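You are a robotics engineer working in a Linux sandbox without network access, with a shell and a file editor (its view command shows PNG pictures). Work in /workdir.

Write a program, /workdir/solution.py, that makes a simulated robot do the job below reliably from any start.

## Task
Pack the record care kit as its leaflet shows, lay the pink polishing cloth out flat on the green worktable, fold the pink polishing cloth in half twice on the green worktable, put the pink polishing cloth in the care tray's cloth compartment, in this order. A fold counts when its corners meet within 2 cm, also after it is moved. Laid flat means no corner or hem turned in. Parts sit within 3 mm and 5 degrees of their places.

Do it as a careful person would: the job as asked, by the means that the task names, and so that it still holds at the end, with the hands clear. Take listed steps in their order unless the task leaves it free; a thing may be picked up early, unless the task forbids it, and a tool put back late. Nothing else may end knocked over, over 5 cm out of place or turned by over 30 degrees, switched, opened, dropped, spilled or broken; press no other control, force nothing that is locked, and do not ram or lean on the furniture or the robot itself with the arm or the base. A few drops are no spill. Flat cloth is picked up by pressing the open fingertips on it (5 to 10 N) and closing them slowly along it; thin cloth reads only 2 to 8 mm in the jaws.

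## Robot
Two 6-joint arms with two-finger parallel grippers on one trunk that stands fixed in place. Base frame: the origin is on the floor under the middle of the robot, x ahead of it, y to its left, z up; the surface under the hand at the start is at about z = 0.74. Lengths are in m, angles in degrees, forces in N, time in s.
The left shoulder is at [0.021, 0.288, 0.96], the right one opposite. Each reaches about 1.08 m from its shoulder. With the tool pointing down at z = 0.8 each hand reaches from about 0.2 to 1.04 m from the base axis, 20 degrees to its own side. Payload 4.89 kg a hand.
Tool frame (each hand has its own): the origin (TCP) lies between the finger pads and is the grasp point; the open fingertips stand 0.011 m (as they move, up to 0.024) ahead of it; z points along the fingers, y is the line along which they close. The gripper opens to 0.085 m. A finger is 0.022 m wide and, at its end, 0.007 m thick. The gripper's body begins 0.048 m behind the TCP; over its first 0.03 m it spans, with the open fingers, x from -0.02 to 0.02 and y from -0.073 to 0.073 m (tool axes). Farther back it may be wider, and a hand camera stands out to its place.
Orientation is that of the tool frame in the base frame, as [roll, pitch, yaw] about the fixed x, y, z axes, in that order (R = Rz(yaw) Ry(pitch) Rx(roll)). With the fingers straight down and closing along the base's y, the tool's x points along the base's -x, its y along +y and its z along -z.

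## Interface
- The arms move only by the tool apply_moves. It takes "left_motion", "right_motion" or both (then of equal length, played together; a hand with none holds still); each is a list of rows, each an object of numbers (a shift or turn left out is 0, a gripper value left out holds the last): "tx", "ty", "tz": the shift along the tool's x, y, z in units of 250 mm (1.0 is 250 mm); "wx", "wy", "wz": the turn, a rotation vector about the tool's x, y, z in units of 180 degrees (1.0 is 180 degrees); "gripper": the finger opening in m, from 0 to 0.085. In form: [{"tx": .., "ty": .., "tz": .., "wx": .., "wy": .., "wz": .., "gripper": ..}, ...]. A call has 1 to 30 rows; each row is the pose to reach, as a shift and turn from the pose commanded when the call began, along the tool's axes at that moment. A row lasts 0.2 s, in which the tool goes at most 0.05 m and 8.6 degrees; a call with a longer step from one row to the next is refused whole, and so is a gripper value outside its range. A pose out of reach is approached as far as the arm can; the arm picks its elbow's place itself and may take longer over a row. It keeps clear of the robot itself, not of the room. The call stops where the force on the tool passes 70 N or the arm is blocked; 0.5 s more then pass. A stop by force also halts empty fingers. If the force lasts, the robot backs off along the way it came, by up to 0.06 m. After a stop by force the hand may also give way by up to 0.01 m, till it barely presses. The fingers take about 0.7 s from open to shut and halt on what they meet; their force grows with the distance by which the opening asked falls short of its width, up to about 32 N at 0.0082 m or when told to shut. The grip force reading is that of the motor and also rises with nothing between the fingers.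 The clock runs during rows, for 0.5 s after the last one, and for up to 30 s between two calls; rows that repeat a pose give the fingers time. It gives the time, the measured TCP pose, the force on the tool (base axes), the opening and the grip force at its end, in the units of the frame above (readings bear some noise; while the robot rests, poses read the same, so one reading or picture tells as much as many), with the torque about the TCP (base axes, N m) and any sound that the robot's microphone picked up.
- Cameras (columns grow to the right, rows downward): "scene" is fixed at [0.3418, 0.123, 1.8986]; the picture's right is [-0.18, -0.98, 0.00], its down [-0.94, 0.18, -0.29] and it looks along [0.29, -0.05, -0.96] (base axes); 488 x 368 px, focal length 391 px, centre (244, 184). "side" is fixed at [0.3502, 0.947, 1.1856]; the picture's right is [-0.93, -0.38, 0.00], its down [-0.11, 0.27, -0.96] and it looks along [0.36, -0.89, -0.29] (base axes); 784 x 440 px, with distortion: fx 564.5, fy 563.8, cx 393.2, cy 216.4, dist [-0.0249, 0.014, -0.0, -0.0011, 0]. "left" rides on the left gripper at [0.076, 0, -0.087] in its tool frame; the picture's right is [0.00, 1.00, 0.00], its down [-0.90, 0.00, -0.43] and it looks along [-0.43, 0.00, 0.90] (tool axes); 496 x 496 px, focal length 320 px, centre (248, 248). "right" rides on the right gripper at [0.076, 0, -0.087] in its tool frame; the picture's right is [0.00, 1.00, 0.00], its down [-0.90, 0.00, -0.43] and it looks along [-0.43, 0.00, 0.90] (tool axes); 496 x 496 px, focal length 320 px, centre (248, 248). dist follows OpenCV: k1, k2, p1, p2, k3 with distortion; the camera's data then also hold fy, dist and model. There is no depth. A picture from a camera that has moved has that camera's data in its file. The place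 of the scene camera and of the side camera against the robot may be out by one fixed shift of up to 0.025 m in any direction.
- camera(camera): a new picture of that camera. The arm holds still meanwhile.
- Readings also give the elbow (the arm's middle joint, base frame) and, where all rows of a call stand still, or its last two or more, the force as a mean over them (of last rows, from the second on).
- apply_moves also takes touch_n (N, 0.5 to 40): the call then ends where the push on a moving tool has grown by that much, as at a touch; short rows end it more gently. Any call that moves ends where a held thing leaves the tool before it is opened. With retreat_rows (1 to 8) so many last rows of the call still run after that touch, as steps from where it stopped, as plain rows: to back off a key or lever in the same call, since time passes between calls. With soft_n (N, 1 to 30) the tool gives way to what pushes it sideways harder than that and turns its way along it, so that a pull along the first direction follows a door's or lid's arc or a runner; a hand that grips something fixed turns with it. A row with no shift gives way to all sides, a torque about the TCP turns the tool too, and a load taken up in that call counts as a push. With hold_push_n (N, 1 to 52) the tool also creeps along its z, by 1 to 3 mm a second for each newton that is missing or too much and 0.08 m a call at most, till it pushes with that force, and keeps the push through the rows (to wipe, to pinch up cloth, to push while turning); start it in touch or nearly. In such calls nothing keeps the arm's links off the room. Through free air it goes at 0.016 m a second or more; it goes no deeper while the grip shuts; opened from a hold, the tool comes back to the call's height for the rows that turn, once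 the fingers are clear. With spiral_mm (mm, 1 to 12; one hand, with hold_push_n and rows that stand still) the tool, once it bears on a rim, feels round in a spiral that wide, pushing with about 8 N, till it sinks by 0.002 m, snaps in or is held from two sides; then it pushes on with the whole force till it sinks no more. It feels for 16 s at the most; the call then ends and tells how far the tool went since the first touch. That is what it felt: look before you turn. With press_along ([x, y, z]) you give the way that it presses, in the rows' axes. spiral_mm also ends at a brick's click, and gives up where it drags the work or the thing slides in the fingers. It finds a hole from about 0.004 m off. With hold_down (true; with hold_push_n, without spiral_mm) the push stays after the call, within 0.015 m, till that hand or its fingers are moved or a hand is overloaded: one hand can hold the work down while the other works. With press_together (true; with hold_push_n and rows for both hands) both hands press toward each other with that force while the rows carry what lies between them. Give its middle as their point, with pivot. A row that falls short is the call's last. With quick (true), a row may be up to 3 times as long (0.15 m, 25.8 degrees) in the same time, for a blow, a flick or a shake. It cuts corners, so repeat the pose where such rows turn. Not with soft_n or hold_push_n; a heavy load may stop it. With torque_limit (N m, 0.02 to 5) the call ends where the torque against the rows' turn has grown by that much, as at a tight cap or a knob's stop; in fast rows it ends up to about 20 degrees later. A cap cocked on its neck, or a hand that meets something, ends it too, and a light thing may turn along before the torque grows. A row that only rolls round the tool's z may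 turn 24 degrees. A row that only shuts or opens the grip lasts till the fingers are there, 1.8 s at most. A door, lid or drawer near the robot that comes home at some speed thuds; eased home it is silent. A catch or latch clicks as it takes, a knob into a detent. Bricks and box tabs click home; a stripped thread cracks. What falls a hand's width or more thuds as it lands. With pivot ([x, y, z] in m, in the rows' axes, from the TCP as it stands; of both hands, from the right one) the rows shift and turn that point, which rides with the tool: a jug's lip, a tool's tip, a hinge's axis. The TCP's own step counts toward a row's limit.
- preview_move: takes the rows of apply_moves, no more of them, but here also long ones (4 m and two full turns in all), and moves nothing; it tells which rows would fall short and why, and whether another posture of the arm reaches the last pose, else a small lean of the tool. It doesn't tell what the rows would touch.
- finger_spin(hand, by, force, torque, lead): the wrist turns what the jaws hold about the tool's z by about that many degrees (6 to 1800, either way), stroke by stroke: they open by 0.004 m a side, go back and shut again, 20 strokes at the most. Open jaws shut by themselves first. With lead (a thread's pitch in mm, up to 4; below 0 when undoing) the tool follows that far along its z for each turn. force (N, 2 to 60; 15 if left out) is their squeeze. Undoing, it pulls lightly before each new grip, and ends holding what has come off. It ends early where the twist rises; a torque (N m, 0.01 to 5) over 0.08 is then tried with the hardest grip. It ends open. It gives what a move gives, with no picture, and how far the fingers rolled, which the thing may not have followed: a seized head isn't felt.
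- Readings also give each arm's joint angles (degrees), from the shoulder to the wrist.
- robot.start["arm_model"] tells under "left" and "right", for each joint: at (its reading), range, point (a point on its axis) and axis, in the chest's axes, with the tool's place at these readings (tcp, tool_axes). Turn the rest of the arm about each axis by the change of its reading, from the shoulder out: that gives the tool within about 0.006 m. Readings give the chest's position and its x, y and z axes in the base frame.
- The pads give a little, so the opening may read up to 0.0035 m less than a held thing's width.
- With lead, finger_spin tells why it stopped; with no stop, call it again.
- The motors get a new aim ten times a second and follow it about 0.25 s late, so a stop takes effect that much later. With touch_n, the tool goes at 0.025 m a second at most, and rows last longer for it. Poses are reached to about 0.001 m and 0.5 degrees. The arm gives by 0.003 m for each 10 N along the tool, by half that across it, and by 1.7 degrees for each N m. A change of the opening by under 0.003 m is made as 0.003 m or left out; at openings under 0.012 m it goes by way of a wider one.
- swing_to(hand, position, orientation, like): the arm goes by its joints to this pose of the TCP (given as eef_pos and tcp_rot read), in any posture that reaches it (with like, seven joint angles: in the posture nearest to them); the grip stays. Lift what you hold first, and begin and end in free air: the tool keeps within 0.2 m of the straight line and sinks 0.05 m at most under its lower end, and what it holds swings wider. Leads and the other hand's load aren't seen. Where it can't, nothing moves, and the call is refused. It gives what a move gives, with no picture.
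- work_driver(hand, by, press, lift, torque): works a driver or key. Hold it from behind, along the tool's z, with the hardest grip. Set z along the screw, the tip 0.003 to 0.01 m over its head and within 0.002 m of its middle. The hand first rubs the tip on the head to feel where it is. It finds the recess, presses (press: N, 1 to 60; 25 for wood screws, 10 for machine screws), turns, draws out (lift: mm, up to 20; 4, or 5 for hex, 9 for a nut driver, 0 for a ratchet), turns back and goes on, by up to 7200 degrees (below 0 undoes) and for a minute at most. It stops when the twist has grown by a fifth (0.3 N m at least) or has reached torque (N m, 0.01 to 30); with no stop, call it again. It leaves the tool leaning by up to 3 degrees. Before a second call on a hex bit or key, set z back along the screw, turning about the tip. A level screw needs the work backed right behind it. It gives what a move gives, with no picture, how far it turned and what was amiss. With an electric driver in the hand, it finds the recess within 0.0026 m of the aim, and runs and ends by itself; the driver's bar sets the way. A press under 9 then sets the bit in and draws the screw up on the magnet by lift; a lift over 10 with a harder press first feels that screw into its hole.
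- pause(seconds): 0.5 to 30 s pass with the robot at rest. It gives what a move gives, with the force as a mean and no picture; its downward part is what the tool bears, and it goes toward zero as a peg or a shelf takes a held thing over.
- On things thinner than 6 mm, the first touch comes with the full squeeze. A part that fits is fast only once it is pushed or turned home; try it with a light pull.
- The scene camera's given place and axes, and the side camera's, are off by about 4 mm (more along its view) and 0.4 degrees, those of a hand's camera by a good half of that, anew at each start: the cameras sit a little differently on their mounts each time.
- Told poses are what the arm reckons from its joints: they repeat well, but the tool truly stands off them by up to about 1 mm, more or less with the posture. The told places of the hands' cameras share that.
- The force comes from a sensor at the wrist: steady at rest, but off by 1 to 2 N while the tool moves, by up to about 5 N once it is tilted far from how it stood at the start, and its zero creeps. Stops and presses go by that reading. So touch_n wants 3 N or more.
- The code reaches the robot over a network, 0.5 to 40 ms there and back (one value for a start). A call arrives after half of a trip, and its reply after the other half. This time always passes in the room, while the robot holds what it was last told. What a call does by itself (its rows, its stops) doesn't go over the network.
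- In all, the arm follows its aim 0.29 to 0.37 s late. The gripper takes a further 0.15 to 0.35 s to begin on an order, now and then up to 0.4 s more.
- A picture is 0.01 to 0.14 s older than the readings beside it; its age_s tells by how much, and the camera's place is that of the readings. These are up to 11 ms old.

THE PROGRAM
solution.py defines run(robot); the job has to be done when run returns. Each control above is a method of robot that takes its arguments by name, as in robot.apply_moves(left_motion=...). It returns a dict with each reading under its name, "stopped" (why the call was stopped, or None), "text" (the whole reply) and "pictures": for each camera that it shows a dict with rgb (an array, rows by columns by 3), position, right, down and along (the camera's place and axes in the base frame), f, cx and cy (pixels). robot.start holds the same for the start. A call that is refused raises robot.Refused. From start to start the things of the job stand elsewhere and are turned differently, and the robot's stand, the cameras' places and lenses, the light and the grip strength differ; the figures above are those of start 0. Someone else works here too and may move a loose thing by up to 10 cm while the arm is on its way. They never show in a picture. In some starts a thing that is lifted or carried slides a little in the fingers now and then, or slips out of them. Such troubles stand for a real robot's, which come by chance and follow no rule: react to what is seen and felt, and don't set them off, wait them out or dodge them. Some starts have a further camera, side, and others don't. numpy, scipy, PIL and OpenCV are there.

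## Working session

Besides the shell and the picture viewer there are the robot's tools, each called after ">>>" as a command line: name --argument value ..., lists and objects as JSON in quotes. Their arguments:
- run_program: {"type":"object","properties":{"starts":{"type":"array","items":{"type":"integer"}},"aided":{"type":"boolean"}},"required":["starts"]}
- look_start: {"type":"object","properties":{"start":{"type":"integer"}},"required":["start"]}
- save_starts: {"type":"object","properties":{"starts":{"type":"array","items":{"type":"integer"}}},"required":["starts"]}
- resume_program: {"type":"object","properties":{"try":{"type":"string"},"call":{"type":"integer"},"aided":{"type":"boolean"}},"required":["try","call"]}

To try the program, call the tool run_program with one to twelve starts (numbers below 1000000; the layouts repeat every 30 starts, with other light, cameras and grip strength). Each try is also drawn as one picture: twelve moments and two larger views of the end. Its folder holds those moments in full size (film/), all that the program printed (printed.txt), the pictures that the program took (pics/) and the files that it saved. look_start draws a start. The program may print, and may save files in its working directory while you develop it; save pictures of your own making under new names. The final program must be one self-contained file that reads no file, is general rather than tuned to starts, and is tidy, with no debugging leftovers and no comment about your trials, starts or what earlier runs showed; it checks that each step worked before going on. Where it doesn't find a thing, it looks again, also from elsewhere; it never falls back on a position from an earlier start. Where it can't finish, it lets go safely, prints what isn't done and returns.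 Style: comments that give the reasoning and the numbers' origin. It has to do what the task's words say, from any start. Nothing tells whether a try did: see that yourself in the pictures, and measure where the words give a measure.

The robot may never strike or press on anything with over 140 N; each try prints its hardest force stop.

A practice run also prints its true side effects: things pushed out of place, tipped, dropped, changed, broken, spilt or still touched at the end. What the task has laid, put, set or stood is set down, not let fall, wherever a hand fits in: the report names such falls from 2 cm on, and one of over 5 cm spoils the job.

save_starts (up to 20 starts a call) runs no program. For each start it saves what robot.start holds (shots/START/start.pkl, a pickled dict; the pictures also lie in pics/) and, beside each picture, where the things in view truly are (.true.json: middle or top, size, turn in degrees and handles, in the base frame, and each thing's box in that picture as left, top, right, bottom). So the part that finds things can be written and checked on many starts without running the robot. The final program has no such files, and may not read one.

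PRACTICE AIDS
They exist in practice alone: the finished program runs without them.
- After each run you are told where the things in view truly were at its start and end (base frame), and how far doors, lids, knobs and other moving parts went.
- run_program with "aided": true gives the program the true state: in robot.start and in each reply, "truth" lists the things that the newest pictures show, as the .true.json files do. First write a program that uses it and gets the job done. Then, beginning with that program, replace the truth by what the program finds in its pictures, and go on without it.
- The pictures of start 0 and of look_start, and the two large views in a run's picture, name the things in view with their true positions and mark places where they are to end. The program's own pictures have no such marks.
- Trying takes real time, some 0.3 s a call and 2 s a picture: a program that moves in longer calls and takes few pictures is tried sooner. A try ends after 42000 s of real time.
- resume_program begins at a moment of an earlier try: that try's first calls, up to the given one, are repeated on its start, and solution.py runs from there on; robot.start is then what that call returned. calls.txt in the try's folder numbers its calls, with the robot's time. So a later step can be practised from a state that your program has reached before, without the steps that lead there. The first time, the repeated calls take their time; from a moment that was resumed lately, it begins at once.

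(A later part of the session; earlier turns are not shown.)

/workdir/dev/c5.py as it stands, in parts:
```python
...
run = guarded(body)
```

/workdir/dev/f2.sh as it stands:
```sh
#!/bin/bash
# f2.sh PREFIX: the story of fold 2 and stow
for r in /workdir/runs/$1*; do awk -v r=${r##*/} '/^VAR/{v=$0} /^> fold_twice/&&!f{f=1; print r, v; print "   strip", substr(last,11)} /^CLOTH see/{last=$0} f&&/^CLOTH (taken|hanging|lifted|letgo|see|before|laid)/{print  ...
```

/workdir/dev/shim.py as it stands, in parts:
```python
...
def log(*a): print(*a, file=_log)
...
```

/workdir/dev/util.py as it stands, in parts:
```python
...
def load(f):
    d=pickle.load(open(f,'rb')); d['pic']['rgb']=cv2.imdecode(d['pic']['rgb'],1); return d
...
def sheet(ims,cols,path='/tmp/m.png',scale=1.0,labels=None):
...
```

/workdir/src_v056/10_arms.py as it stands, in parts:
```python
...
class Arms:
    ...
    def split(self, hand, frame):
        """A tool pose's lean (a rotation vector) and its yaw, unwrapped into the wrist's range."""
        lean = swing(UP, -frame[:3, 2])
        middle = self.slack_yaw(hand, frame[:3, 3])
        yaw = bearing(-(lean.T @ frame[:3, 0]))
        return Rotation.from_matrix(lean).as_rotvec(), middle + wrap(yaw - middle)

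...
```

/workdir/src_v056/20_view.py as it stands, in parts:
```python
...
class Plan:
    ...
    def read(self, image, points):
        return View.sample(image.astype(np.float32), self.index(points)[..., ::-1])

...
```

```bash
cd /workdir; dev/f2.sh 056 | cut -c1-150 | grep -v -E "before"; sed -n '/def lay_doubled/,/def plan_stowing/p' src_v056/66_fold.py
```

```text
056_start122 VAR {'w': 0.066}
   strip 732,340,2 727,335,1 481,273,2 483,274,4 top 13 d 7 254 3 258 x 260 252
    taken 700,334,3 697,331,1 508,278,3 514,282,4 top 41 d 5 196 7 193 x 200 189
      PINCH l 609,301 g66 -> 4.3; r 636,191 g66 -> 3.6;
    hanging 765,350,38 768,346,36 754,326,9 750,339,27 top 148 d 5 36 23 22 x 39 21
    letgo 627,314,5 627,311,4 643,304,1 618,312,2 top 30 d 3 18 26 10 x 19 9
    see 626,314,6 626,311,4 643,304,1 619,312,2 top 22 d 4 19 25 8 x 20 7
      OUT sides [130. 129. 127. 130.] span [133. 143.] area 0.267  Tru
    > stow 
      PINCH r 617,295 g76 -> 5.0;
    hanging 653,-102,227 648,-108,221 656,-101,215 638,-109,193 top 239 d 10 12 30 38 x 12 30
    letgo 787,35,31 782,32,27 789,37,25 764,30,16 top 49 d 7 9 27 28 x 7 21
    see 786,41,18 783,40,16 797,33,21 764,38,16 top 40 d 4 16 34 22 x 14 19
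      OUT sides [119. 125. 132. 132.] span [136. 138.] area 0.261  Tru
    < put_away  -> True
056_start127 VAR {'w': 0.08, 'press': 14.0}
   strip 688,393,15 675,379,14 440,328,2 441,328,3 top 18 d 19 241 1 256 x 257 240
    taken 656,385,16 644,372,13 464,326,3 474,332,5 top 36 d 18 186 12 190 x 201 175
      PINCH l 567,355 g80 -> 4.0; r 595,247 g80 -> 3.2;
    hanging 725,403,30 726,397,35 710,379,4 697,390,22 top 146 d 8 39 25 32 x 38 33
    letgo 588,368,11 585,366,9 602,358,1 577,365,1 top 33 d 4 20 26 15 x 20 11
    see 587,368,10 585,366,9 602,358,1 577,365,1 top 21 d 3 20 26 14 x 20 11
      OUT sides [130. 130. 130. 131.] span [132. 142.] area 0.271  Tru
    > stow 
      PINCH r 579,352 g76 -> 4.4;
    hanging 603,-52,219 589,-67,219 600,-57,198 565,-39,19 top 235 d 21 26 183 204 x 22 203
    letgo 737,85,28 724,71,34 743,78,16 541,12,10 top 59 d 20 27 213 210 x 15 194
    see 733,94,16 733,69,22 744,80,16 540,12,10 top 57 d 26 17 215 210 x 18 202
      OUT sides [ 96. 221. 130. 133.] span [156. 223.] area 0.322  Tru
    < put_away  -> False
056_start151 VAR {'w': 0.08}
   strip 690,294,5 685,292,3 439,227,1 439,229,3 top 12 d 6 254 3 259 x 260 254
    taken 659,286,5 657,285,3 464,225,2 472,233,4 top 40 d 3 202 11 194 x 204 192
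      PINCH l 567,256 g80 -> 4.0; r 594,148 g80 -> 3.3;
    hanging 724,300,25 724,291,22 711,280,3 705,293,18 top 142 d 9 26 21 21 x 32 20
    letgo 588,268,8 588,265,6 601,259,1 581,265,1 top 31 d 4 15 21 10 x 17 9
    see 588,267,8 588,265,6 601,259,1 581,265,1 top 22 d 3 15 21 10 x 17 9
      OUT sides [131. 129. 129. 131.] span [133. 140.] area 0.266  Tru
    > stow 
      PINCH r 578,250 g77 -> 5.0;
    hanging 605,-150,224 602,-158,215 603,-155,201 599,-157,204 top 237 d 12 14 5 22 x 24 11
    letgo 739,-14,27 739,-21,23 751,-25,20 739,-26,16 top 44 d 8 13 13 16 x 18 9
    see 739,-10,19 740,-14,16 752,-22,18 748,-28,16 top 35 d 5 15 7 20 x 18 16
      OUT sides [133. 131. 128. 114.] span [136. 138.] area 0.254  Tru
    < put_away  -> True
056_start152 VAR {'w': 0.066}
   strip 732,344,2 728,339,1 480,277,1 483,277,3 top 14 d 6 256 4 258 x 261 253
    taken 700,339,2 698,336,1 506,280,2 513,284,2 top 40 d 4 200 8 195 x 203 192
      PINCH l 608,306 g66 -> 4.0; r 636,197 g66 -> 3.2;
    hanging 763,352,32 766,346,25 754,329,9 751,344,25 top 151 d 10 26 22 16 x 34 15
    letgo 624,321,3 628,315,1 641,308,1 618,316,2 top 31 d 7 15 24 8 x 21 10
    see 626,319,4 629,314,2 643,307,1 620,315,2 top 28 d 6 16 24 7 x 21 9
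      OUT sides [129. 131. 130. 128.] span [132. 144.] area 0.272  Tru
    > stow 
      PINCH r 616,302 g76 -> 5.3;
    hanging 653,-102,213 651,-106,208 656,-103,208 633,-117,186 top 237 d 7 6 35 37 x 6 30
    letgo 786,34,18 787,31,16 793,31,16 753,34,15 top 47 d 4 6 40 33 x 8 34
    see 789,44,16 790,40,16 799,31,16 759,38,16 top 41 d 4 13 41 31 x 16 31
      OUT sides [119. 132. 133. 132.] span [137. 140.] area 0.268  Tru
    < put_away  -> True
056_start157 VAR {'w': 0.08, 'press': 14.0}
   strip 688,389,3 685,387,1 439,322,1 439,321,3 top 11 d 4 254 2 258 x 258 255
    taken 655,382,3 654,382,1 475,329,1 477,329,3 top 36 d 2 187 3 186 x 188 185
      PINCH l 565,351 g81 -> 4.2; r 593,242 g80 -> 3.0;
    hanging 721,393,26 724,387,24 711,388,22 700,384,23 top 144 d 7 13 12 23 x 12 24
    letgo 587,362,3 588,358,2 586,354,1 557,355,2 top 33 d 4 5 29 31 x 8 31
    see 583,362,4 584,360,2 581,356,1 552,356,2 top 34 d 3 5 29 32 x 7 32
      OUT sides [129. 127. 138. 112.] span [131. 143.] area 0.250  Tru
    > stow 
      PINCH r 575,346 g76 -> 3.4;
    hanging 593,-61,237 601,-53,213 597,-57,207 593,-26,36 top 237 d 27 8 174 204 x 31 179
    letgo 733,79,33 731,81,16 729,72,16 657,93,19 top 61 d 17 9 75 79 x 19 75
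    see 739,86,24 736,82,18 732,73,16 659,92,19 top 61 d 8 10 75 80 x 17 78
      OUT sides [ 98. 155. 136. 123.] span [147. 155.] area 0.266  Tru
    < put_away  -> False
056_start181 GIVEUP the record weight was not found
056_start231 VAR {'w': 0.08, 'inset': 0.016, 'step': 0.005}
   strip 691,345,2 689,342,1 441,278,2 442,278,3 top 13 d 4 256 1 258 x 259 255
    taken 657,338,3 656,337,1 472,286,3 490,296,2 top 41 d 2 191 21 172 x 192 171
      PINCH l 568,297 g81 -> 4.0; r 595,197 g80 -> 2.7;
    hanging 722,359,28 724,354,25 706,354,17 701,356,35 top 145 d 6 20 19 22 x 20 25
    letgo 587,320,3 588,317,2 584,320,1 563,321,1 top 37 d 3 5 21 24 x 4 25
    see 591,314,3 591,311,2 588,314,1 567,317,1 top 29 d 3 4 21 24 x 4 25
      OUT sides [128. 131. 132. 114.] span [133. 139.] area 0.256  Tru
    > stow 
      PINCH r 579,295 g76 -> 4.5;
    hanging 599,-107,213 597,-108,210 603,-106,204 566,-85,22 top 232 d 4 9 187 195 x 10 192
    letgo 733,29,24 723,28,20 739,25,16 558,-36,10 top 63 d 11 17 191 187 x 11 177
    see 737,36,17 733,28,17 744,23,16 553,-38,10 top 61 d 9 12 201 198 x 15 192
      OUT sides [ 80. 212. 126. 135.] span [150. 212.] area 0.296  Tru
    < put_away  -> False
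056_start261 VAR {'w': 0.08, 'inset': 0.016, 'step': 0.005}
   strip 688,344,2 685,341,1 437,275,3 438,277,3 top 12 d 4 257 2 259 x 260 255
    taken 658,335,3 657,334,1 464,276,2 472,279,3 top 40 d 2 202 9 194 x 203 193
      PINCH l 567,297 g81 -> 4.0; r 594,195 g80 -> 3.2;
    hanging 712,353,26 714,352,21 703,331,3 693,342,21 top 144 d 5 30 23 23 x 33 23
    letgo 587,321,3 588,319,1 600,306,1 570,318,3 top 32 d 3 18 32 17 x 20 18
    see 588,321,3 588,319,1 601,306,1 574,317,1 top 32 d 3 18 29 15 x 20 14
      OUT sides [127. 130. 132. 119.] span [138. 138.] area 0.260  Tru
    > stow 
      PINCH r 580,302 g76 -> 4.8;
    hanging 604,-99,227 599,-104,210 598,-106,210 588,-116,191 top 241 d 18 2 24 43 x 19 25
    letgo 737,40,36 735,34,23 731,33,22 701,38,15 top 47 d 14 4 31 42 x 17 35
    see 742,37,21 741,35,17 738,30,16 712,40,20 top 42 d 5 6 28 30 x 9 30
      OUT sides [128. 136. 120. 130.] span [131. 139.] area 0.262  Tru
    < put_away  -> True
056_start493 VAR {'w': 0.046, 'regrip': 0.036}
   strip 693,239,3 681,233,2 438,170,1 444,174,2 top 12 d 13 251 7 257 x 264 244
    taken 675,235,3 674,229,1 448,166,1 481,189,1 top 26 d 6 235 40 199 x 237 197
      PINCH l 568,200 g47 -> 2.3; r 595,93 g46 -> 3.1;
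    lifted 670,236,4 673,228,1 450,166,1 491,195,1 top 41 d 9 231 50 184 x 231 185
      GAPS lifted 2.3 3.1
      GAPS opened 36.3 3.1
      GAPS regripped 4.7 3.1
      GAPS regripped 4.7 4.3
    hanging 720,242,20 716,221,4 697,220,1 697,233,14 top 142 d 27 19 18 25 x 37 25
    letgo 587,212,6 604,197,9 605,203,1 584,207,2 top 31 d 23 10 21 7 x 21 23
    see 586,211,7 604,197,9 605,203,1 584,207,2 top 28 d 23 10 21 7 x 21 23
      OUT sides [120. 145. 124. 126.] span [135. 145.] area 0.276  Tru
    > stow 
      PINCH r 593,185 g76 -> 7.4;
    hanging 552,-200,216 552,-207,217 554,-206,203 525,-197,11 top 228 d 7 14 194 207 x 14 208
    letgo 687,-62,28 694,-79,30 690,-75,16 526,-175,10 top 63 d 18 15 192 198 x 18 195
    see 686,-58,16 701,-73,19 690,-76,16 518,-172,10 top 62 d 21 12 197 203 x 18 208
      OUT sides [128. 175.  66. 206.] span [143. 211.] area 0.317  Tru
    < put_away  -> False
056_start523 VAR {'w': 0.046, 'regrip': 0.026}
   strip 691,244,4 680,237,2 437,176,1 442,179,2 top 12 d 13 251 6 257 x 263 245
    taken 674,241,3 676,233,1 447,171,1 461,182,1 top 27 d 8 237 18 221 x 238 221
      PINCH l 567,206 g46 -> 2.9; r 595,97 g46 -> 3.9;
    lifted 671,239,4 673,232,1 449,169,1 463,180,1 top 43 d 8 233 18 216 x 233 216
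      GAPS lifted 2.9 3.9
      GAPS opened 25.5 3.9
      GAPS regripped 3.6 3.9
      GAPS regripped 3.6 3.1
    hanging 725,255,27 721,233,12 695,224,1 698,241,17 top 142 d 27 30 24 32 x 50 25
    letgo 589,216,7 602,200,8 606,203,1 581,211,2 top 34 d 21 9 26 11 x 22 24
    see 588,216,7 602,201,7 606,203,1 581,211,2 top 31 d 21 7 26 10 x 23 24
      OUT sides [126. 132. 131. 131.] span [134. 145.] area 0.275  Tru
    > stow 
      PINCH r 580,197 g76 -> 4.4;
    hanging 554,-200,223 554,-203,208 552,-203,210 548,-206,203 top 236 d 15 3 9 22 x 13 8
    letgo 681,-58,30 695,-72,24 685,-65,19 680,-66,18 top 41 d 21 13 5 14 x 14 17
    see 685,-57,21 700,-73,23 695,-70,16 688,-67,16 top 39 d 22 9 8 12 x 17 15
      OUT sides [144. 130. 126. 125.] span [144. 145.] area 0.284  Tru
    < put_away  -> True
056_start553 VAR {'w': 0.046, 'regrip': 0.036}
   strip 693,244,3 679,238,2 437,175,1 443,178,3 top 14 d 15 250 7 259 x 265 244
    taken 675,239,4 676,232,1 444,166,1 460,178,1 top 28 d 8 241 20 224 x 242 223
      PINCH l 567,207 g46 -> 2.7; r 594,99 g46 -> 3.1;
    lifted 670,239,4 673,231,1 448,164,1 464,177,1 top 44 d 9 235 21 215 x 234 216
      GAPS lifted 2.7 3.1
      GAPS opened 36.0 3.1
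      GAPS regripped 4.4 3.1
      GAPS regripped 4.4 3.7
    hanging 712,247,23 709,234,17 678,200,1 695,237,18 top 143 d 15 49 44 20 x 62 14
    letgo 583,220,5 590,208,3 621,191,1 570,219,5 top 37 d 14 35 58 13 x 48 23
    see 583,219,5 589,207,3 620,191,1 569,218,5 top 27 d 14 35 58 14 x 47 23
      OUT sides [140. 130. 129. 125.] span [142. 159.] area 0.285  Tru
056_start583 VAR {'w': 0.046, 'regrip': 0.036}
   strip 692,244,3 680,238,2 437,175,1 443,178,3 top 13 d 13 251 7 258 x 264 244
    taken 674,240,3 676,233,1 445,168,1 461,179,1 top 28 d 8 240 19 222 x 240 222
      PINCH l 568,207 g46 -> 2.4; r 594,101 g46 -> 2.8;
    lifted 671,240,3 675,232,1 448,166,1 463,177,1 top 44 d 9 236 19 217 x 235 219
      GAPS lifted 2.4 2.8
      GAPS opened 36.4 2.8
      GAPS regripped 4.0 2.8
      GAPS regripped 4.0 4.0
    hanging 715,244,20 714,224,4 696,222,1 703,236,17 top 142 d 26 18 22 15 x 35 21
    letgo 588,214,6 607,198,8 606,205,1 581,210,2 top 35 d 25 10 26 9 x 21 29
    see 586,214,6 605,198,8 605,205,1 579,210,2 top 29 d 25 10 26 9 x 22 29
      OUT sides [114. 146. 128. 130.] span [132. 147.] area 0.276  Tru
    def lay_doubled(self, heading, new_heading, way, end, hang, drag):
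        """Lift the cloth by the two ends of the fold to be, turn it, and lay it down with that fold at `end`.

        Its halves hang alike, so their corners meet without being aimed at. They flare by some 25 mm, which
        the lean and the drag take out of the half that comes to lie underneath.
        """
        tips = np.array([self.tip(hand)[:2] for hand in HANDS])
        middle, start, tracks = tips.mean(0), end - (hang + drag) * way, {}
        for hand, side in SIDES.items():
            tracks[hand] = []
            for share in np.linspace(0, 1, 6):
                turn = share * (new_heading - heading)
                point = middle + share * (start - middle) + side[1] * dist(*tips) / 2 * toward(heading + turn)
                tracks[hand].append(self.reaching(hand, level(point, TABLE_Z + hang + 0.022),
                                                  self.yaw(hand) + turn, self.lean(hand) + share * LEAD * way))
        self.place = end - 0.06 * way
        if self.arms.move(step=0.03, settle=2, **tracks):
            self.drape(HANDS, way, trailing(hang, drag), LEAD)

    def fold_once(self, cloth):
        """Double the cloth from the middles of its side hems, into a strip that points at the robot."""
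        outs = {hand: cloth.axis(side) for hand, side in SIDES.items()}
        heading, way = bearing(outs["left"]), toward(STRIP_HEADING - 90)
        points = {hand: cloth.edge(out) - 0.010 * out for hand, out in outs.items()}
        if self.take(**{hand: self.pinches(hand, heading, [(points[hand], opening) for opening in FOLD_OPENINGS])
                        for hand in HANDS}):
            self.lay_doubled(heading, STRIP_HEADING, way, self.spot + 0.05 * way, HALF_HANG, drag=0.075)
        self.let_go(*HANDS)

    def deepen(self):
        return 0.0

    def fold_twice(self, cloth):
        """Double the strip from the middles of its long sides: its fold on the right, its hems on the left."""
        out = cloth.axis(LEFT)
        heading, way = bearing(out), left_of(out)
        hems, fold = cloth.edge(out) - HEM_INSET * out, cloth.edge(-out) + 0.009 * out
        left = self.pinches("left", heading - 180, [(hems, opening) for opening in WIDE_PLEAT])
        right = self.pinches("right", heading, [(fold, opening) for opening in WIDE_PLEAT], -5 * out)
        if self.take(left=left, right=right):
            hang = HALF_HANG - (WIDE_PLEAT[0] - FOLD_OPENINGS[0]) / 2 - self.deepen()
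            self.lay_doubled(heading, heading, way, self.spot + 0.075 * way, hang, drag=0.125)
        self.let_go(*HANDS)

    def plan_stowing(self, tip, out):
```

```bash
cd /workdir/dev; for r in 057_start703 056_start157 056_start151 056_start122; do echo $r; sed -n '/^> fold_twice/,/^> stow/p' ../runs/$r/log.txt | grep -E " pic " | awk '{printf "%s:%s ", $3,$4}'; echo; done
```

```text
057_start703
v029:left v030:right v031:left v032:left v033:side v034:left v035:side v036:scene v037:side v038:right v039:right v040:scene 
056_start157
v030:left v031:side v032:scene v033:right v034:right 
056_start151
v029:left v030:side v031:scene v032:right v033:right 
056_start122
v029:left v030:side v031:scene v032:right v033:right 
```

```bash
cd /workdir/dev; cat > sv.py <<'E'
"""sv.py cols RUN:n,n@x,y,z ... : crops round a point, SPAN metres wide"""
import sys,os; from util import *
ims=[];lab=[]
for a in sys.argv[2:]:
    a,at=a.split('@'); run,ns=a.split(':')
    for n in ns.split(','):
        p=load(f'/workdir/runs/{run}/v{int(n):03d}.pkl')['pic']; im=p['rgb']
        P=np.array([float(x) for x in at.split(',')])-p['position']; z=P@p['along']; x=p['cx']+p['f']*(P@p['right'])/z; y=p['cy']+p['f']*(P@p['down'])/z
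        s=390/(float(os.environ.get('SPAN',.24))*p['f']/z)
        im=cv2.warpAffine(im,np.array([[s,0,195-s*x],[0,s,195-s*y]]),(390,390),flags=cv2.INTER_CUBIC)
        ims.append((255*(im/255.)**0.8).astype('u1')); lab.append(f'{run[4:]} v{n}')
sheet(ims,int(sys.argv[1]),labels=lab)
E
python sv.py 4 057_start703:33,35,37,38@0.49,0.1,0.77 056_start157:30@0.565,0.3,0.76 056_start157:31@0.69,0.33,0.81 056_start157:33,34@0.54,0.29,0.745 056_start151:29@0.567,0.22,0.76 056_start151:30@0.69,0.23,0.81 056_start151:32,33@0.55,0.19,0.745
```

```text
(no output)
```

View /tmp/m.png

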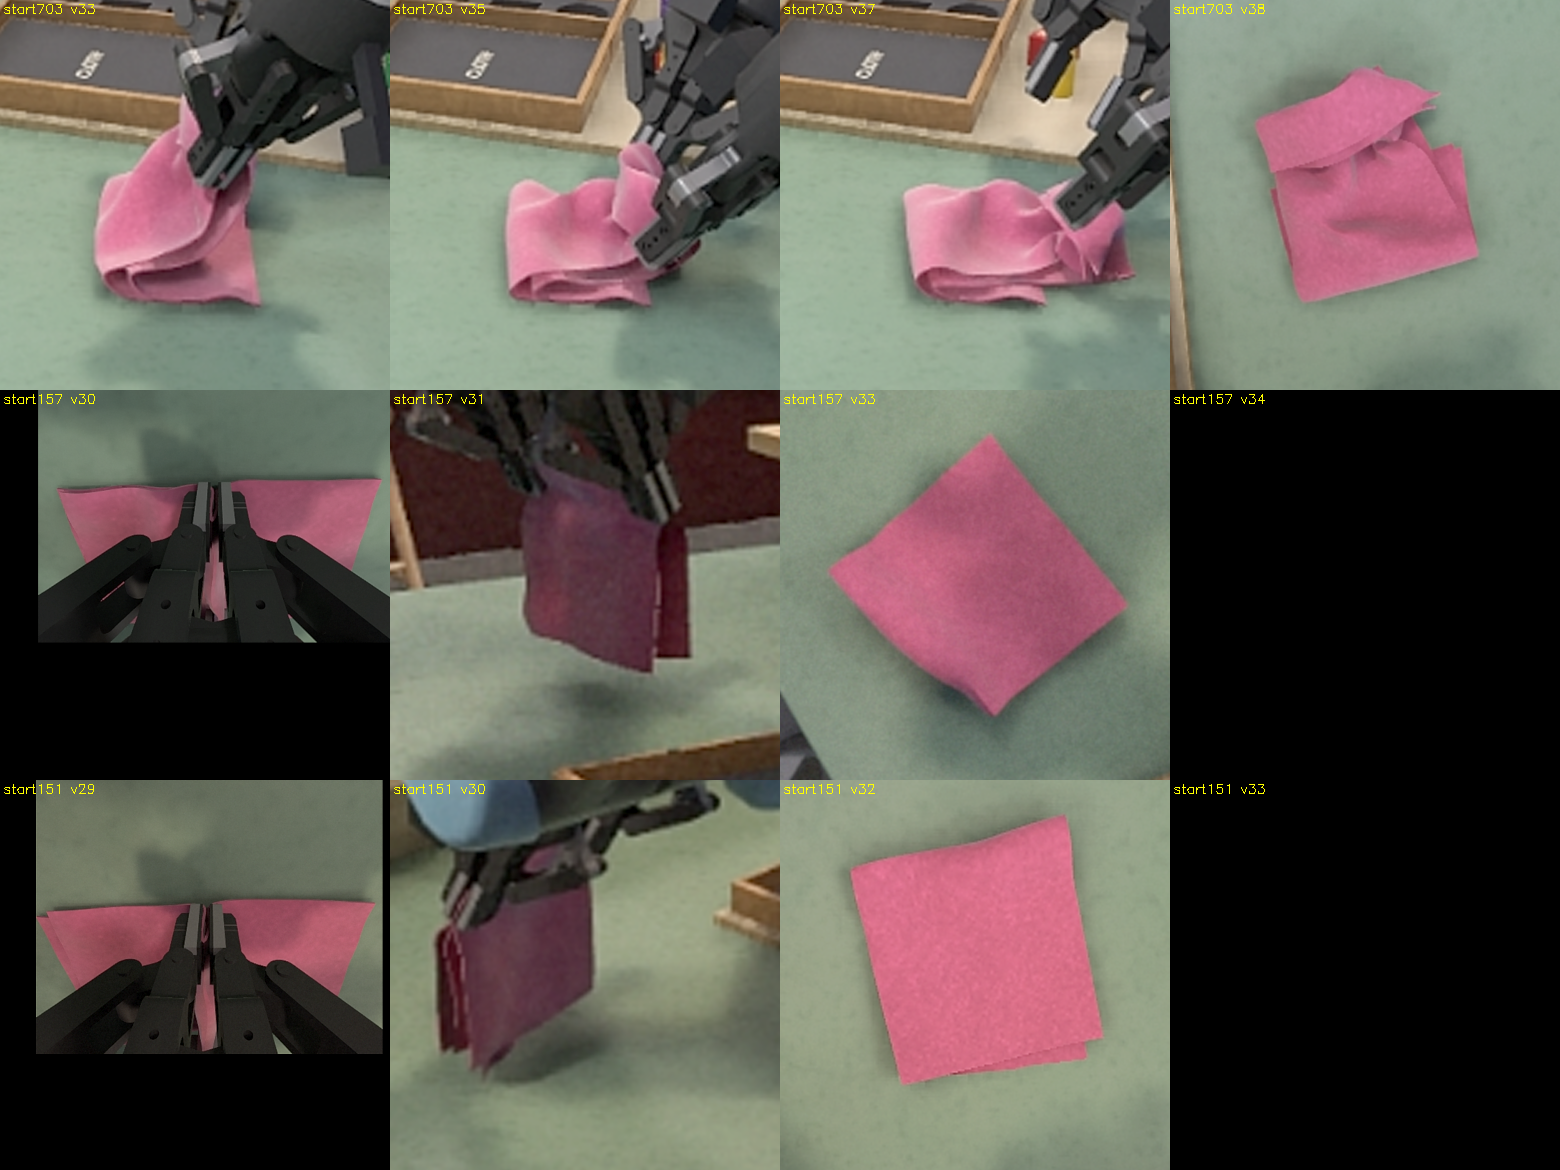

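```bash
cd /workdir/dev; cat > tv.py <<'E'
"""tv.py cols RUN:n ... : straightened top views (x up, y left) with the true corners marked"""
import sys,os; from util import *
ims=[];lab=[]
for a in sys.argv[2:]:
    run,ns=a.split(':')
    for n in ns.split(','):
        d=load(f'/workdir/runs/{run}/v{int(n):03d}.pkl'); p=d['pic']; im=p['rgb']
        L=open(f'/workdir/runs/{run}/log.txt').read().split('\n'); i=[k for k,l in enumerate(L) if f'pic v{int(n):03d}' in l][0]
        l=next(l for l in L[i:] if l.startswith('CLOTH')); C=np.array([[float(x) for x in w.split(',')] for w in l.split()[2:6]])/1000
        r,g,b=np.moveaxis(im.astype(float)+10,-1,0); m=(r>1.3*g)&(b>.95*g)&(r>1.15*b); m=cv2.morphologyEx(m.astype('u1'),cv2.MORPH_OPEN,np.ones((9,9))); y,x=np.nonzero(m)
        ray=p['along']+(np.median(x)-p['cx'])/p['f']*np.array(p['right'])+(np.median(y)-p['cy'])/p['f']*np.array(p['down']); z0=.745+.015*(C[:,2].min()>.012); c=p['position']+ray*(z0-p['position'][2])/ray[2]
        S=float(os.environ.get('SPAN',.22)); u=(np.arange(390)-195)*S/390; P=np.dstack([c[0]-u[:,None]+0*u,c[1]-u[None]+0*u[:,None],np.full((390,390),z0)])-p['position']; z=P@p['along']
        o=cv2.remap(im,(p['cx']+p['f']*(P@p['right'])/z).astype('f4'),(p['cy']+p['f']*(P@p['down'])/z).astype('f4'),cv2.INTER_CUBIC); o=(255*np.clip((o/255.-.12)*1.45,0,1)).astype('u1').copy()
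        for k,q in enumerate(C):
            xy=(int(195-(q[1]-c[1])*390/S),int(195-(q[0]-c[0])*390/S)); cv2.circle(o,xy,2,[(255,255,0),(0,255,255),(0,0,255),(0,0,0)][k],-1)
        ims.append(o); lab.append(f'{run[4:]} v{n}')
sheet(ims,int(sys.argv[1]),labels=lab)
E
A=""; for s in 122 127 151 152 157 231 261 523; do n=$(sed -n '/^< fold_twice/,$p' ../runs/056_start$s/log.txt | grep -E " pic .* right" | head -1 | sed 's/.*pic v0*\([0-9]*\).*/\1/'); A="$A 056_start$s:$n"; done; python tv.py 4 $A
```

```text
(no output)
```

View /tmp/m.png

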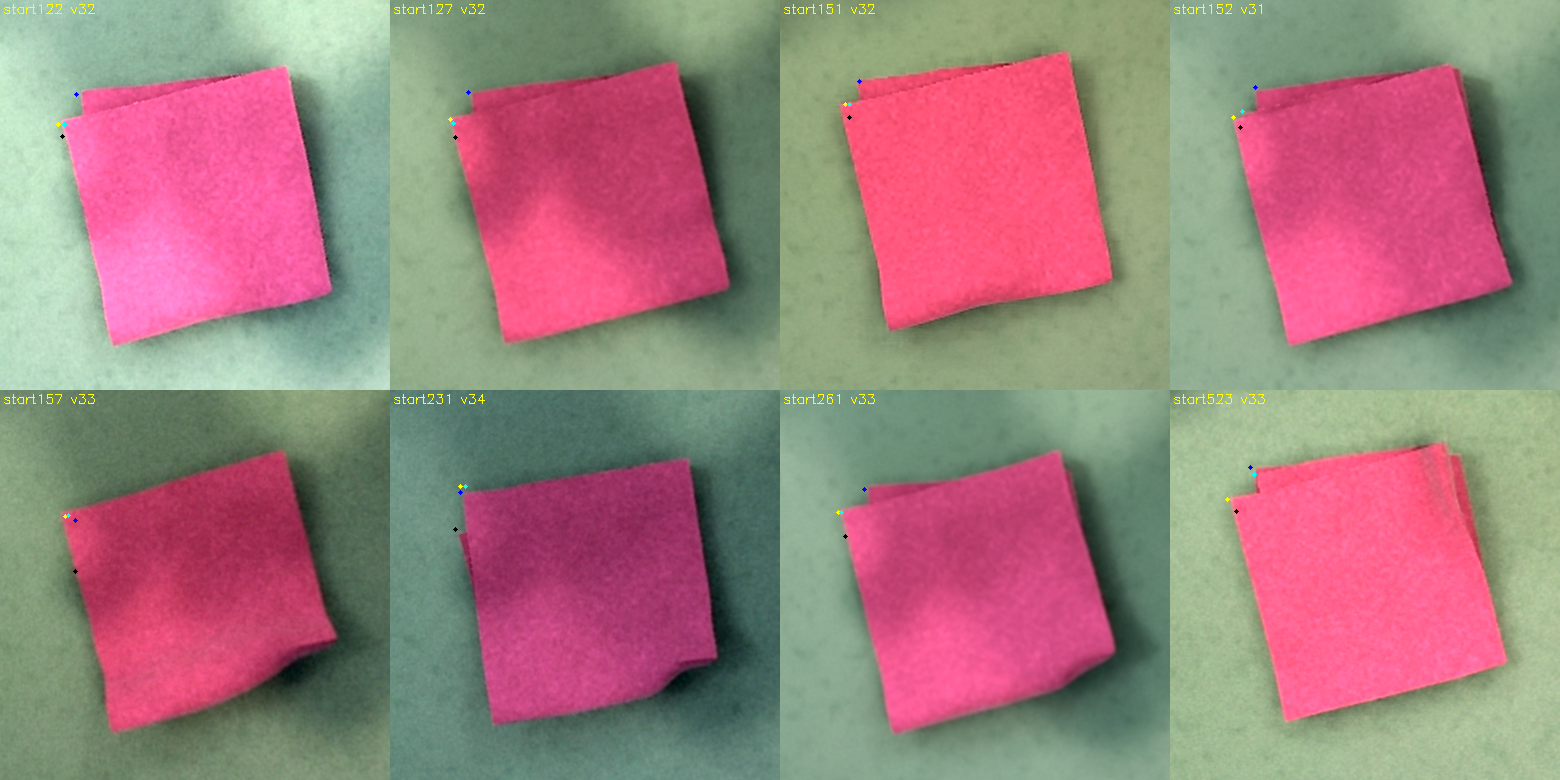

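```bash
cd /workdir; ls runs | sed 's/_start.*//' | uniq -c | tail -16 | tr '\n' ' '; echo; cat > dev/sl.py <<'E'
"""sl.py PREFIX...: fold 2 by hanging: lengths (outer far, inner far, inner near, outer near) at each stage"""
import sys,glob,re,numpy as np
def C(l): return np.array([[float(x) for x in w.split(',')] for w in l.split()[2:6]])
for pre in sys.argv[1:]:
  for r in sorted(glob.glob(f'/workdir/runs/{pre}*')):
    L=open(r+'/log.txt').read().split('\n'); var=[l for l in L if l.startswith('VAR')]
    for i in [k for k,l in enumerate(L) if l.startswith('> fold_twice')]:
        S=C([l for l in L[:i] if l.startswith('CLOTH see')][-1]); B=L[i+1:]; 
        g=lambda t:next((l for l in B[:90] if l.startswith(t)),None)
        if not(g('CLOTH hanging') and g('  PINCH l') and g('CLOTH see')): continue
        m=re.findall(r'([lr]) (\d+),(-?\d+) g(\d+) lean\d+ -> ([\d.]+)',g('  PINCH l')); p=np.array(m[0][1:3],float)
        far=np.argsort(-S[:,0]); f=sorted(far[:2],key=lambda k:-S[k,2]); n=[k for k in far[2:]]
        of,inf=f; inn=[k for k in n if (k-inf)%2][0]; on=[k for k in n if k!=inn][0]; o=[of,inf,inn,on]
        u=S[of,:2]+S[inf,:2]-S[on,:2]-S[inn,:2]; u/=np.linalg.norm(u); v=np.array([-u[1],u[0]])
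        ln=lambda X:abs((X[o,:2]-p)@u); F=C(g('CLOTH see')); H=C(g('CLOTH hanging')); T=C(g('CLOTH taken')) if g('CLOTH taken') else None
        e=(F[o,:2]-F[of,:2])@u; w=(F[o,:2]-F[of,:2])@v; f0=lambda a:' '.join('%4.0f'%x for x in a)
        err=max(np.linalg.norm(F[a]-F[b]) for a in range(4) for b in range(4))
        print(r[-12:].replace('_start',' '),'g',m[0][3],m[0][4],'| strip',f0(ln(S)-128),'| gath',f0(ln(S)-ln(T)) if T is not None else '','| hz',f0(H[o,2]-H[of,2]),'hx',f0((H[o,:2]-H[of,:2])@u),'| end',f0(e[1:]),'lat',f0(w[1:]),'| err %.0f'%err, var[0][4:60] if var else '')
E
python dev/sl.py 046 047 048 049 05[0-46]
```

```text
      1 043       1 044       1 045      12 046       1 047       1 048      12 049       1 050       1 051       1 052      12 053      12 054      12 055      12 056      12 057       1 mock 
s/046 1 g 46 2.4 | strip   -1   -2    3    0 | gath  | hz    0  -24  -24   -2 hx    0  -24  -31  -23 | end   30   28  -14 lat  -32  -31    6 | err 59 
/046 15 g 46 2.7 | strip    0   -4    4    1 | gath  | hz    0  -22  -22    0 hx    0  -10  -28  -20 | end   26   24   -5 lat  -38  -37   -5 | err 46 
/046 18 g 46 3.6 | strip    0   -2   -1   -3 | gath  | hz    0   -5   -8    4 hx    0  -20  -31  -34 | end    3    2  -23 lat    3    3    4 | err 27 
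/046 21 g 46 2.7 | strip    0   -2    2    1 | gath  | hz    0  -22  -20    0 hx    0    0  -21  -35 | end   28   23    0 lat  -30  -29   -7 | err 42 
/046 24 g 46 4.6 | strip    1   -1    0   -0 | gath  | hz    0   -5   -5    0 hx    0   -1  -22  -23 | end    2   -1  -18 lat   -1   -2    1 | err 20 
/046 27 g 46 3.6 | strip    0   -4    5    1 | gath  | hz    0   -6   -5    4 hx    0  -15  -31  -41 | end    4   -3  -21 lat   -2   -1    6 | err 26 
/046 28 g 46 2.9 | strip    1   -1    3   -1 | gath  | hz    0   -4   -5   -1 hx    0   -2  -43  -43 | end    6   -5  -15 lat   -6    0    4 | err 24 
s/046 3 g 47 2.9 | strip    1   -3    3    1 | gath  | hz    0   -4   -4    5 hx    0  -14  -38  -48 | end    3  -11  -29 lat   -3    6   12 | err 37 
s/046 5 g 47 4.9 | strip    1    2    0   -0 | gath  | hz    0   -6   -6   -4 hx    0   -5  -22  -24 | end    2   -2   -9 lat    4    3    6 | err 12 
s/046 7 g 47 2.8 | strip    2   -4    4    0 | gath  | hz    0  -21  -21    0 hx    0   -8  -20  -12 | end   26   24   -5 lat  -41  -41   -3 | err 49 
s/046 9 g 46 4.4 | strip    1    1   -0    1 | gath  | hz    0   -2   -3    5 hx    0    0  -25  -25 | end    1   -1  -12 lat   -1   -2    3 | err 13 
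/049 30 g 46 2.5 | strip   -4   -9    6    1 | gath   16   17   19   20 | hz    0  -29  -29   -2 hx    0  -22  -39  -45 | end   20   20  -23 lat  -48  -30    9 | err 73 0.03 (0.015, 0.064)
/049 32 g 47 6.0 | strip    0    0   -1    1 | gath   16   16   17   16 | hz    0   -6   -8   -6 hx    0    1  -13  -18 | end    4   -0   -6 lat   -2   -4    2 | err 13 0.085 (0.015, 0.064)
/049 34 g 46 3.6 | strip   -1   -5    2    3 | gath   15   14   19   22 | hz    0   -4   -6   -2 hx    0    2  -15  -22 | end    1   -2  -11 lat   -3   -3    2 | err 13 0.03 (0.015, 0.064)
/049 36 g 46 4.1 | strip   -5   -1    2    4 | gath   16   16   19   20 | hz    0   -9   -9   -9 hx    0   -5  -21  -23 | end    5    1   -3 lat    4    2    5 | err 9 0.085 (0.024, 0.056)
/049 40 g 46 4.4 | strip   -4   -5    1    3 | gath   15   14   19   21 | hz    0  -10  -13  -14 hx    0  -16  -37  -41 | end    3    2   -7 lat   -4   -5   -1 | err 21 0.03 (0.024, 0.056)
/049 46 g 46 2.3 | strip   -3    0    2    2 | gath   14   13   19   19 | hz    0  -30  -30   -8 hx    0  -30  -41  -25 | end   31   13    0 lat  -28  -51    4 | err 57 0.03 (0.024, 0.056)
/049 50 g 46 2.8 | strip    0   -2    3   -9 | gath   19   16   13   14 | hz    0   -4  -32   -8 hx    0  -23  -17  -25 | end   -5   22   -4 lat    4  -17   -7 | err 35 0.03 (0.024, 0.056)
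/053 63 g 46 3.6 | strip   -1  -18    4    2 | gath   18   19   19   22 | hz    0    4  -11   -5 hx    0   -9  -34  -37 | end  -12    0   -9 lat  -21   -3    2 | err 24 (0.021, 0.076) wipe 0
/053 65 g 46 2.6 | strip    0   -7    3    1 | gath   17   15   21   25 | hz    0   -2   -8   15 hx    0   -9  -32  -41 | end   -1   -2  -29 lat   -4   -1   16 | err 34 (0.021, 0.076) wipe 0
/053 68 g 46 2.4 | strip   -2   -7    2    2 | gath   14   14   19   23 | hz    0  -53  -53  -11 hx    0  -21  -61  -29 | end   46   48  -23 lat  -75  -68   13 | err 113 (0.026, 0.085) wipe 1
/053 73 g 46 2.4 | strip    2  -10    6   -1 | gath   18    9   21   22 | hz    0  -19  -29   -6 hx    0  -12  -20  -46 | end   13   17  -13 lat  -19  -16   -3 | err 33 (0.021, 0.076) wipe 0
054 103 g 46 2.7 | strip    3  -10    4   -2 | gath   23    8    7   20 | hz    0  -26  -26   -5 hx    0  -40  -56  -28 | end   35   37   -4 lat  -62  -57   -1 | err 72 0.007 False
054 111 g 46 2.7 | strip    0  -10    5    2 | gath   22   21   24   26 | hz    0  -24  -30   -7 hx    0    3  -37  -36 | end   20   26   -3 lat  -37  -39   -1 | err 48 0.007 True
054 111 g 46 2.4 | strip    1   -3    2   -2 | gath   24   20   21   22 | hz    0  -33  -33   -7 hx    0  -31  -40  -43 | end   31   32   -8 lat  -46  -49    3 | err 66 0.007 True
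054 114 g 46 2.4 | strip    2   -2    3   -1 | gath   23   18   20   24 | hz    0  -22  -22    6 hx    0  -15  -54  -24 | end   42   15  -35 lat  -72  -57   17 | err 118 0.011 False
054 133 g 46 2.7 | strip    0  -13    8    1 | gath   24   10   14   26 | hz    0  -25  -25   -3 hx    0  -20  -34  -22 | end   34   32   -5 lat  -58  -48   -2 | err 68 0.007 True
054 133 g 46 2.7 | strip   -1   -3    1    1 | gath   21   18   22   24 | hz    0  -26  -32   -7 hx    0  -30  -38  -24 | end   21   19  -10 lat  -27  -26    8 | err 47 0.007 True
054 163 g 46 2.8 | strip    1  -12    6    0 | gath   24    9   16   26 | hz    0  -26  -28   -5 hx    0  -12  -36  -27 | end   24   24   -7 lat  -41  -34    2 | err 53 0.011 True
054 193 g 46 2.9 | strip   -0   -4    3    1 | gath   21   19   21   24 | hz    0  -24  -24   -3 hx    0   -7  -18  -21 | end   28   25   -8 lat  -45  -34    2 | err 59 0.007 False
054 223 g 46 2.3 | strip    3   -9    2   -2 | gath   23   15   16   20 | hz    0  -25  -25   -2 hx    0  -42  -65  -29 | end   31   30   -7 lat  -54  -39    3 | err 68 0.007 False
054 253 g 46 2.8 | strip    1  -12    8    1 | gath   24    9   16   26 | hz    0  -23  -26   -5 hx    0  -11  -34  -30 | end   22   23   -8 lat  -41  -33    2 | err 53 0.007 True
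/054 91 g 46 2.9 | strip    1   -2    3    2 | gath   21   20   20   24 | hz    0  -26  -26   -4 hx    0  -20  -34  -16 | end   28   26   -8 lat  -42  -42    2 | err 57 0.011 False
/054 92 g 46 2.9 | strip    5   -8    3   -6 | gath   24   18   15   19 | hz    0  -18  -18    9 hx    0  -32  -48  -32 | end   36   37  -33 lat  -68  -62   16 | err 109 0.007 False
/054 97 g 46 3.3 | strip    1   -2    1   -0 | gath   24   22   26   28 | hz    0  -16  -13   -6 hx    0    4  -10  -17 | end   11    2   -8 lat  -10   -3   -1 | err 21 0.011 True
056 122 g 66 4.3 | strip    1   -5    3    1 | gath   32   30   27   32 | hz    0   -2  -29  -11 hx    0    2  -17  -17 | end   -1   14   -7 lat   -3  -14   -0 | err 25 {'w': 0.066}
056 127 g 80 4.0 | strip   -1  -17    2    1 | gath   33   32   23   33 | hz    0    5  -26   -8 hx    0   -0  -20  -30 | end   -2   12  -10 lat   -1  -13   -1 | err 26 {'w': 0.08, 'press': 14.0}
056 151 g 80 4.0 | strip    1   -5    3    3 | gath   32   29   24   33 | hz    0   -3  -22   -7 hx    0   -2  -18  -20 | end   -1   11   -7 lat   -2  -11   -0 | err 21 {'w': 0.08}
056 152 g 66 4.0 | strip    2   -4    3    0 | gath   32   30   26   31 | hz    0   -7  -23   -7 hx    0    1  -14  -14 | end    2   13   -7 lat   -6  -16   -2 | err 24 {'w': 0.066}
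056 157 g 81 4.2 | strip    1   -3    1    1 | gath   34   31   37   39 | hz    0   -2   -4   -3 hx    0    1  -11  -23 | end    0   -3  -31 lat   -2   -5    2 | err 32 {'w': 0.08, 'press': 14.0}
056 231 g 81 4.0 | strip    3    0   -0   -1 | gath   35   33   32   51 | hz    0   -3  -11    7 hx    0    1  -17  -21 | end   -1   -3  -22 lat   -3    1    9 | err 25 {'w': 0.08, 'inset': 0.016, 'step': 0.005}
056 261 g 81 4.0 | strip    1   -3    3    2 | gath   31   29   26   33 | hz    0   -5  -23   -5 hx    0    2  -14  -21 | end   -1    9  -15 lat   -2  -18   -0 | err 29 {'w': 0.08, 'inset': 0.016, 'step': 0.005}
056 493 g 47 2.3 | strip    3  -10    5   -1 | gath   18    8    9   40 | hz    0  -16  -19   -6 hx    0   -9  -28  -25 | end   14   16   -3 lat  -18  -13   -3 | err 23 {'w': 0.046, 'regrip': 0.036}
056 523 g 46 2.9 | strip    2  -11    5   -0 | gath   17    5    8   19 | hz    0  -15  -26  -10 hx    0   -9  -37  -30 | end   10   14   -8 lat  -18  -17   -3 | err 26 {'w': 0.046, 'regrip': 0.026}
056 553 g 46 2.7 | strip    3  -12    6   -1 | gath   19    4    4   16 | hz    0   -6  -22   -5 hx    0   -6  -45  -19 | end    3   29  -14 lat  -13  -36    3 | err 58 {'w': 0.046, 'regrip': 0.036}
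056 583 g 46 2.4 | strip    1  -12    7    0 | gath   18    5    6   18 | hz    0  -16  -19   -3 hx    0   -6  -24  -14 | end   14   16   -8 lat  -20  -14   -2 | err 29 {'w': 0.046, 'regrip': 0.036}
```

```bash
cd /workdir; sed -n '/def lay_doubled/,/def plan_stowing/p' src_v049/66_fold.py | sed -n '17,60p'; sed -n '/def close/,/def grasp/p' src_v049/62_hands.py; grep -n "FIRM" src_v049/*.py; sed -n '/def close/,/def grasp/p' src_v056/62_hands.py; ls -d src_v*
```

```text
        if self.arms.move(step=0.03, settle=2, **tracks):
            self.drape(HANDS, way, HALF_HANG, drag, LEAD)

    def fold_once(self, cloth):
        """Double the cloth from the middles of its side hems, into a strip that points at the robot."""
        outs = {hand: cloth.axis(side) for hand, side in SIDES.items()}
        heading, way = bearing(outs["left"]), toward(STRIP_HEADING - 90)
        points = {hand: cloth.edge(out) - 0.010 * out for hand, out in outs.items()}
        if self.take(**{hand: self.pinches(hand, heading, [(points[hand], opening) for opening in FOLD_OPENINGS])
                        for hand in HANDS}):
            self.lay_doubled(heading, STRIP_HEADING, way, self.spot + 0.05 * way, drag=0.075)
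        self.let_go(*HANDS)

    def fold_twice(self, cloth):
        """Double the strip from the middles of its long sides: its fold on the right, its hems on the left.

        The pads overhang the edges, so that both layers rise. The right hand leans off to leave the wrists room.
        """
        out = cloth.axis(LEFT)
        heading, way = bearing(out), left_of(out)
        hems, fold = cloth.edge(out) - 0.005 * out, cloth.edge(-out) + 0.009 * out
        left = self.pinches("left", heading - 180, [(hems, opening) for opening in FOLD_OPENINGS])
        right = self.pinches("right", heading, [(fold, opening) for opening in FOLD_OPENINGS], -5 * out)
        if self.take(firmly=True, left=left, right=right):
            self.lay_doubled(heading, heading, way, self.spot + 0.075 * way, drag=0.125)
        self.let_go(*HANDS)

    def plan_stowing(self, tip, out):
    def close(self, hands, firmly):
        """Press with the open fingertips, and close them in steps."""
        # Cloth that slides from under a finger ends the call, so it is taken up again where it stopped.
        for _ in range(3):
            if firmly:
                self.press(hands, FIRM_PRESS)
            steps = {hand: [None] * 3 + [gap * (gap > 0.012) for gap in np.linspace(self.arms.gap(hand), 0, 6)[1:]]
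                     for hand in hands}
            self.arms.play({hand: [self.arms.aim[hand]] * 8 for hand in hands}, steps,
                           **{"sprung": True} if firmly else {"hold_push_n": LIGHT_PRESS})
            if not self.arms.reply["stopped"]:
                break
        # Friction on the table may stall the fingers; they finish as the hand comes off it.
        self.lift(hands, 0.010)

    def take(self, firmly=False, **choices):
        """Each hand tries its list of pinches till it has cloth; tell whether all then have."""
        if not all(choices.values()) or not self.approach(**{hand: pinches[0] for hand, pinches in choices.items()}):
            return False
        for pinches in zip(*choices.values()):
            empty = {hand: pinch for hand, pinch in zip(choices, pinches) if not self.holds(hand)}
            if self.set_down(**empty):
                self.close(empty, firmly)
            if self.holds(*choices):
                return True
        return False

    def drape(self, hands, way, length, drag, lean=0.0, ground=TABLE_Z, low=0.006):
        """Lower what hangs from the hands while they move that way, so that it lies out behind them.

        A cloth dragged over the ground sags so that it spans about 1 - height^2 of its length. On that
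        parabola it stays taut: its lower edge trails instead of being tucked under, and it doesn't arch.
        """
        tracks = {}
        for hand in hands:
            start, yaw, splay = self.tip(hand)[:2], self.yaw(hand), left_of(way) * (self.lean(hand) @ left_of(way))
            marks = [(height, (length + drag - 0.012) * (1 - height ** 2)) for height in np.linspace(1, 0, 11)]
            tracks[hand] = [self.reaching(hand, level(start + way * run, ground + low + (length - low) * height),
                                          yaw, splay + lean * way)
                            for height, run in marks + [(0, length + drag)]]
        return self.arms.move(step=0.035, **tracks) and self.holds(*hands)

    def unpinch(self, hands, opening):
        """Open the fingers while they press, which draws the pinched pleat flat again."""
        openings = [None] * 3 + list(np.linspace(0.016, opening, 4))
        self.arms.play({hand: [backed_off(self.arms.aim[hand], fingertip(gap or 0.0) - fingertip(0.0)) for gap in openings]
                        for hand in hands}, {hand: openings for hand in hands}, hold_push_n=4.0)

    def let_go(self, *hands):
        """Open close over the ground, and draw the fingers out along their length."""
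        for _ in range(4):
            heights = {hand: self.tip(hand)[2] - self.ground_at(self.tip(hand)[:2]) for hand in hands if self.holds(hand)}
            high = {hand: shifted(self.arms.aim[hand], (0.015 - height) * UP) for hand, height in heights.items() if height > 0.028}
            if high:
                self.arms.move(step=0.025, **high)
        self.arms.set_grip(**{hand: max(self.arms.gap(hand), 0.022) for hand in hands})
        self.arms.move(step=0.025, **{hand: backed_off(self.arms.aim[hand], 0.05) for hand in hands})

src_v049/62_hands.py:10:LIGHT_PRESS, FIRM_PRESS = 7.0, 18.0
src_v049/62_hands.py:201:                self.press(hands, FIRM_PRESS)
    def close(self, hands):
        """Press with the open fingertips, and close them in steps."""
        # Cloth that slides from under a finger ends the call, so it is taken up again where it stopped.
        for _ in range(3):
            count = max(5, round(max(map(self.arms.gap, hands)) / CLOSING_STEP))
            steps = {hand: [None] * 3 + [gap * (gap > 0.012) for gap in np.linspace(self.arms.gap(hand), 0, count + 1)[1:]]
                     for hand in hands}
            self.arms.play({hand: [self.arms.aim[hand]] * (3 + count) for hand in hands}, steps, hold_push_n=LIGHT_PRESS)
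            if not self.arms.reply["stopped"]:
                break
        # Friction on the table may stall the fingers; they finish as the hand comes off it.
        self.lift(hands, 0.010)

    def grasp(self, **choices):
src_v034
src_v035
src_v037
src_v040
src_v046
src_v049
src_v054
src_v055
src_v056
```

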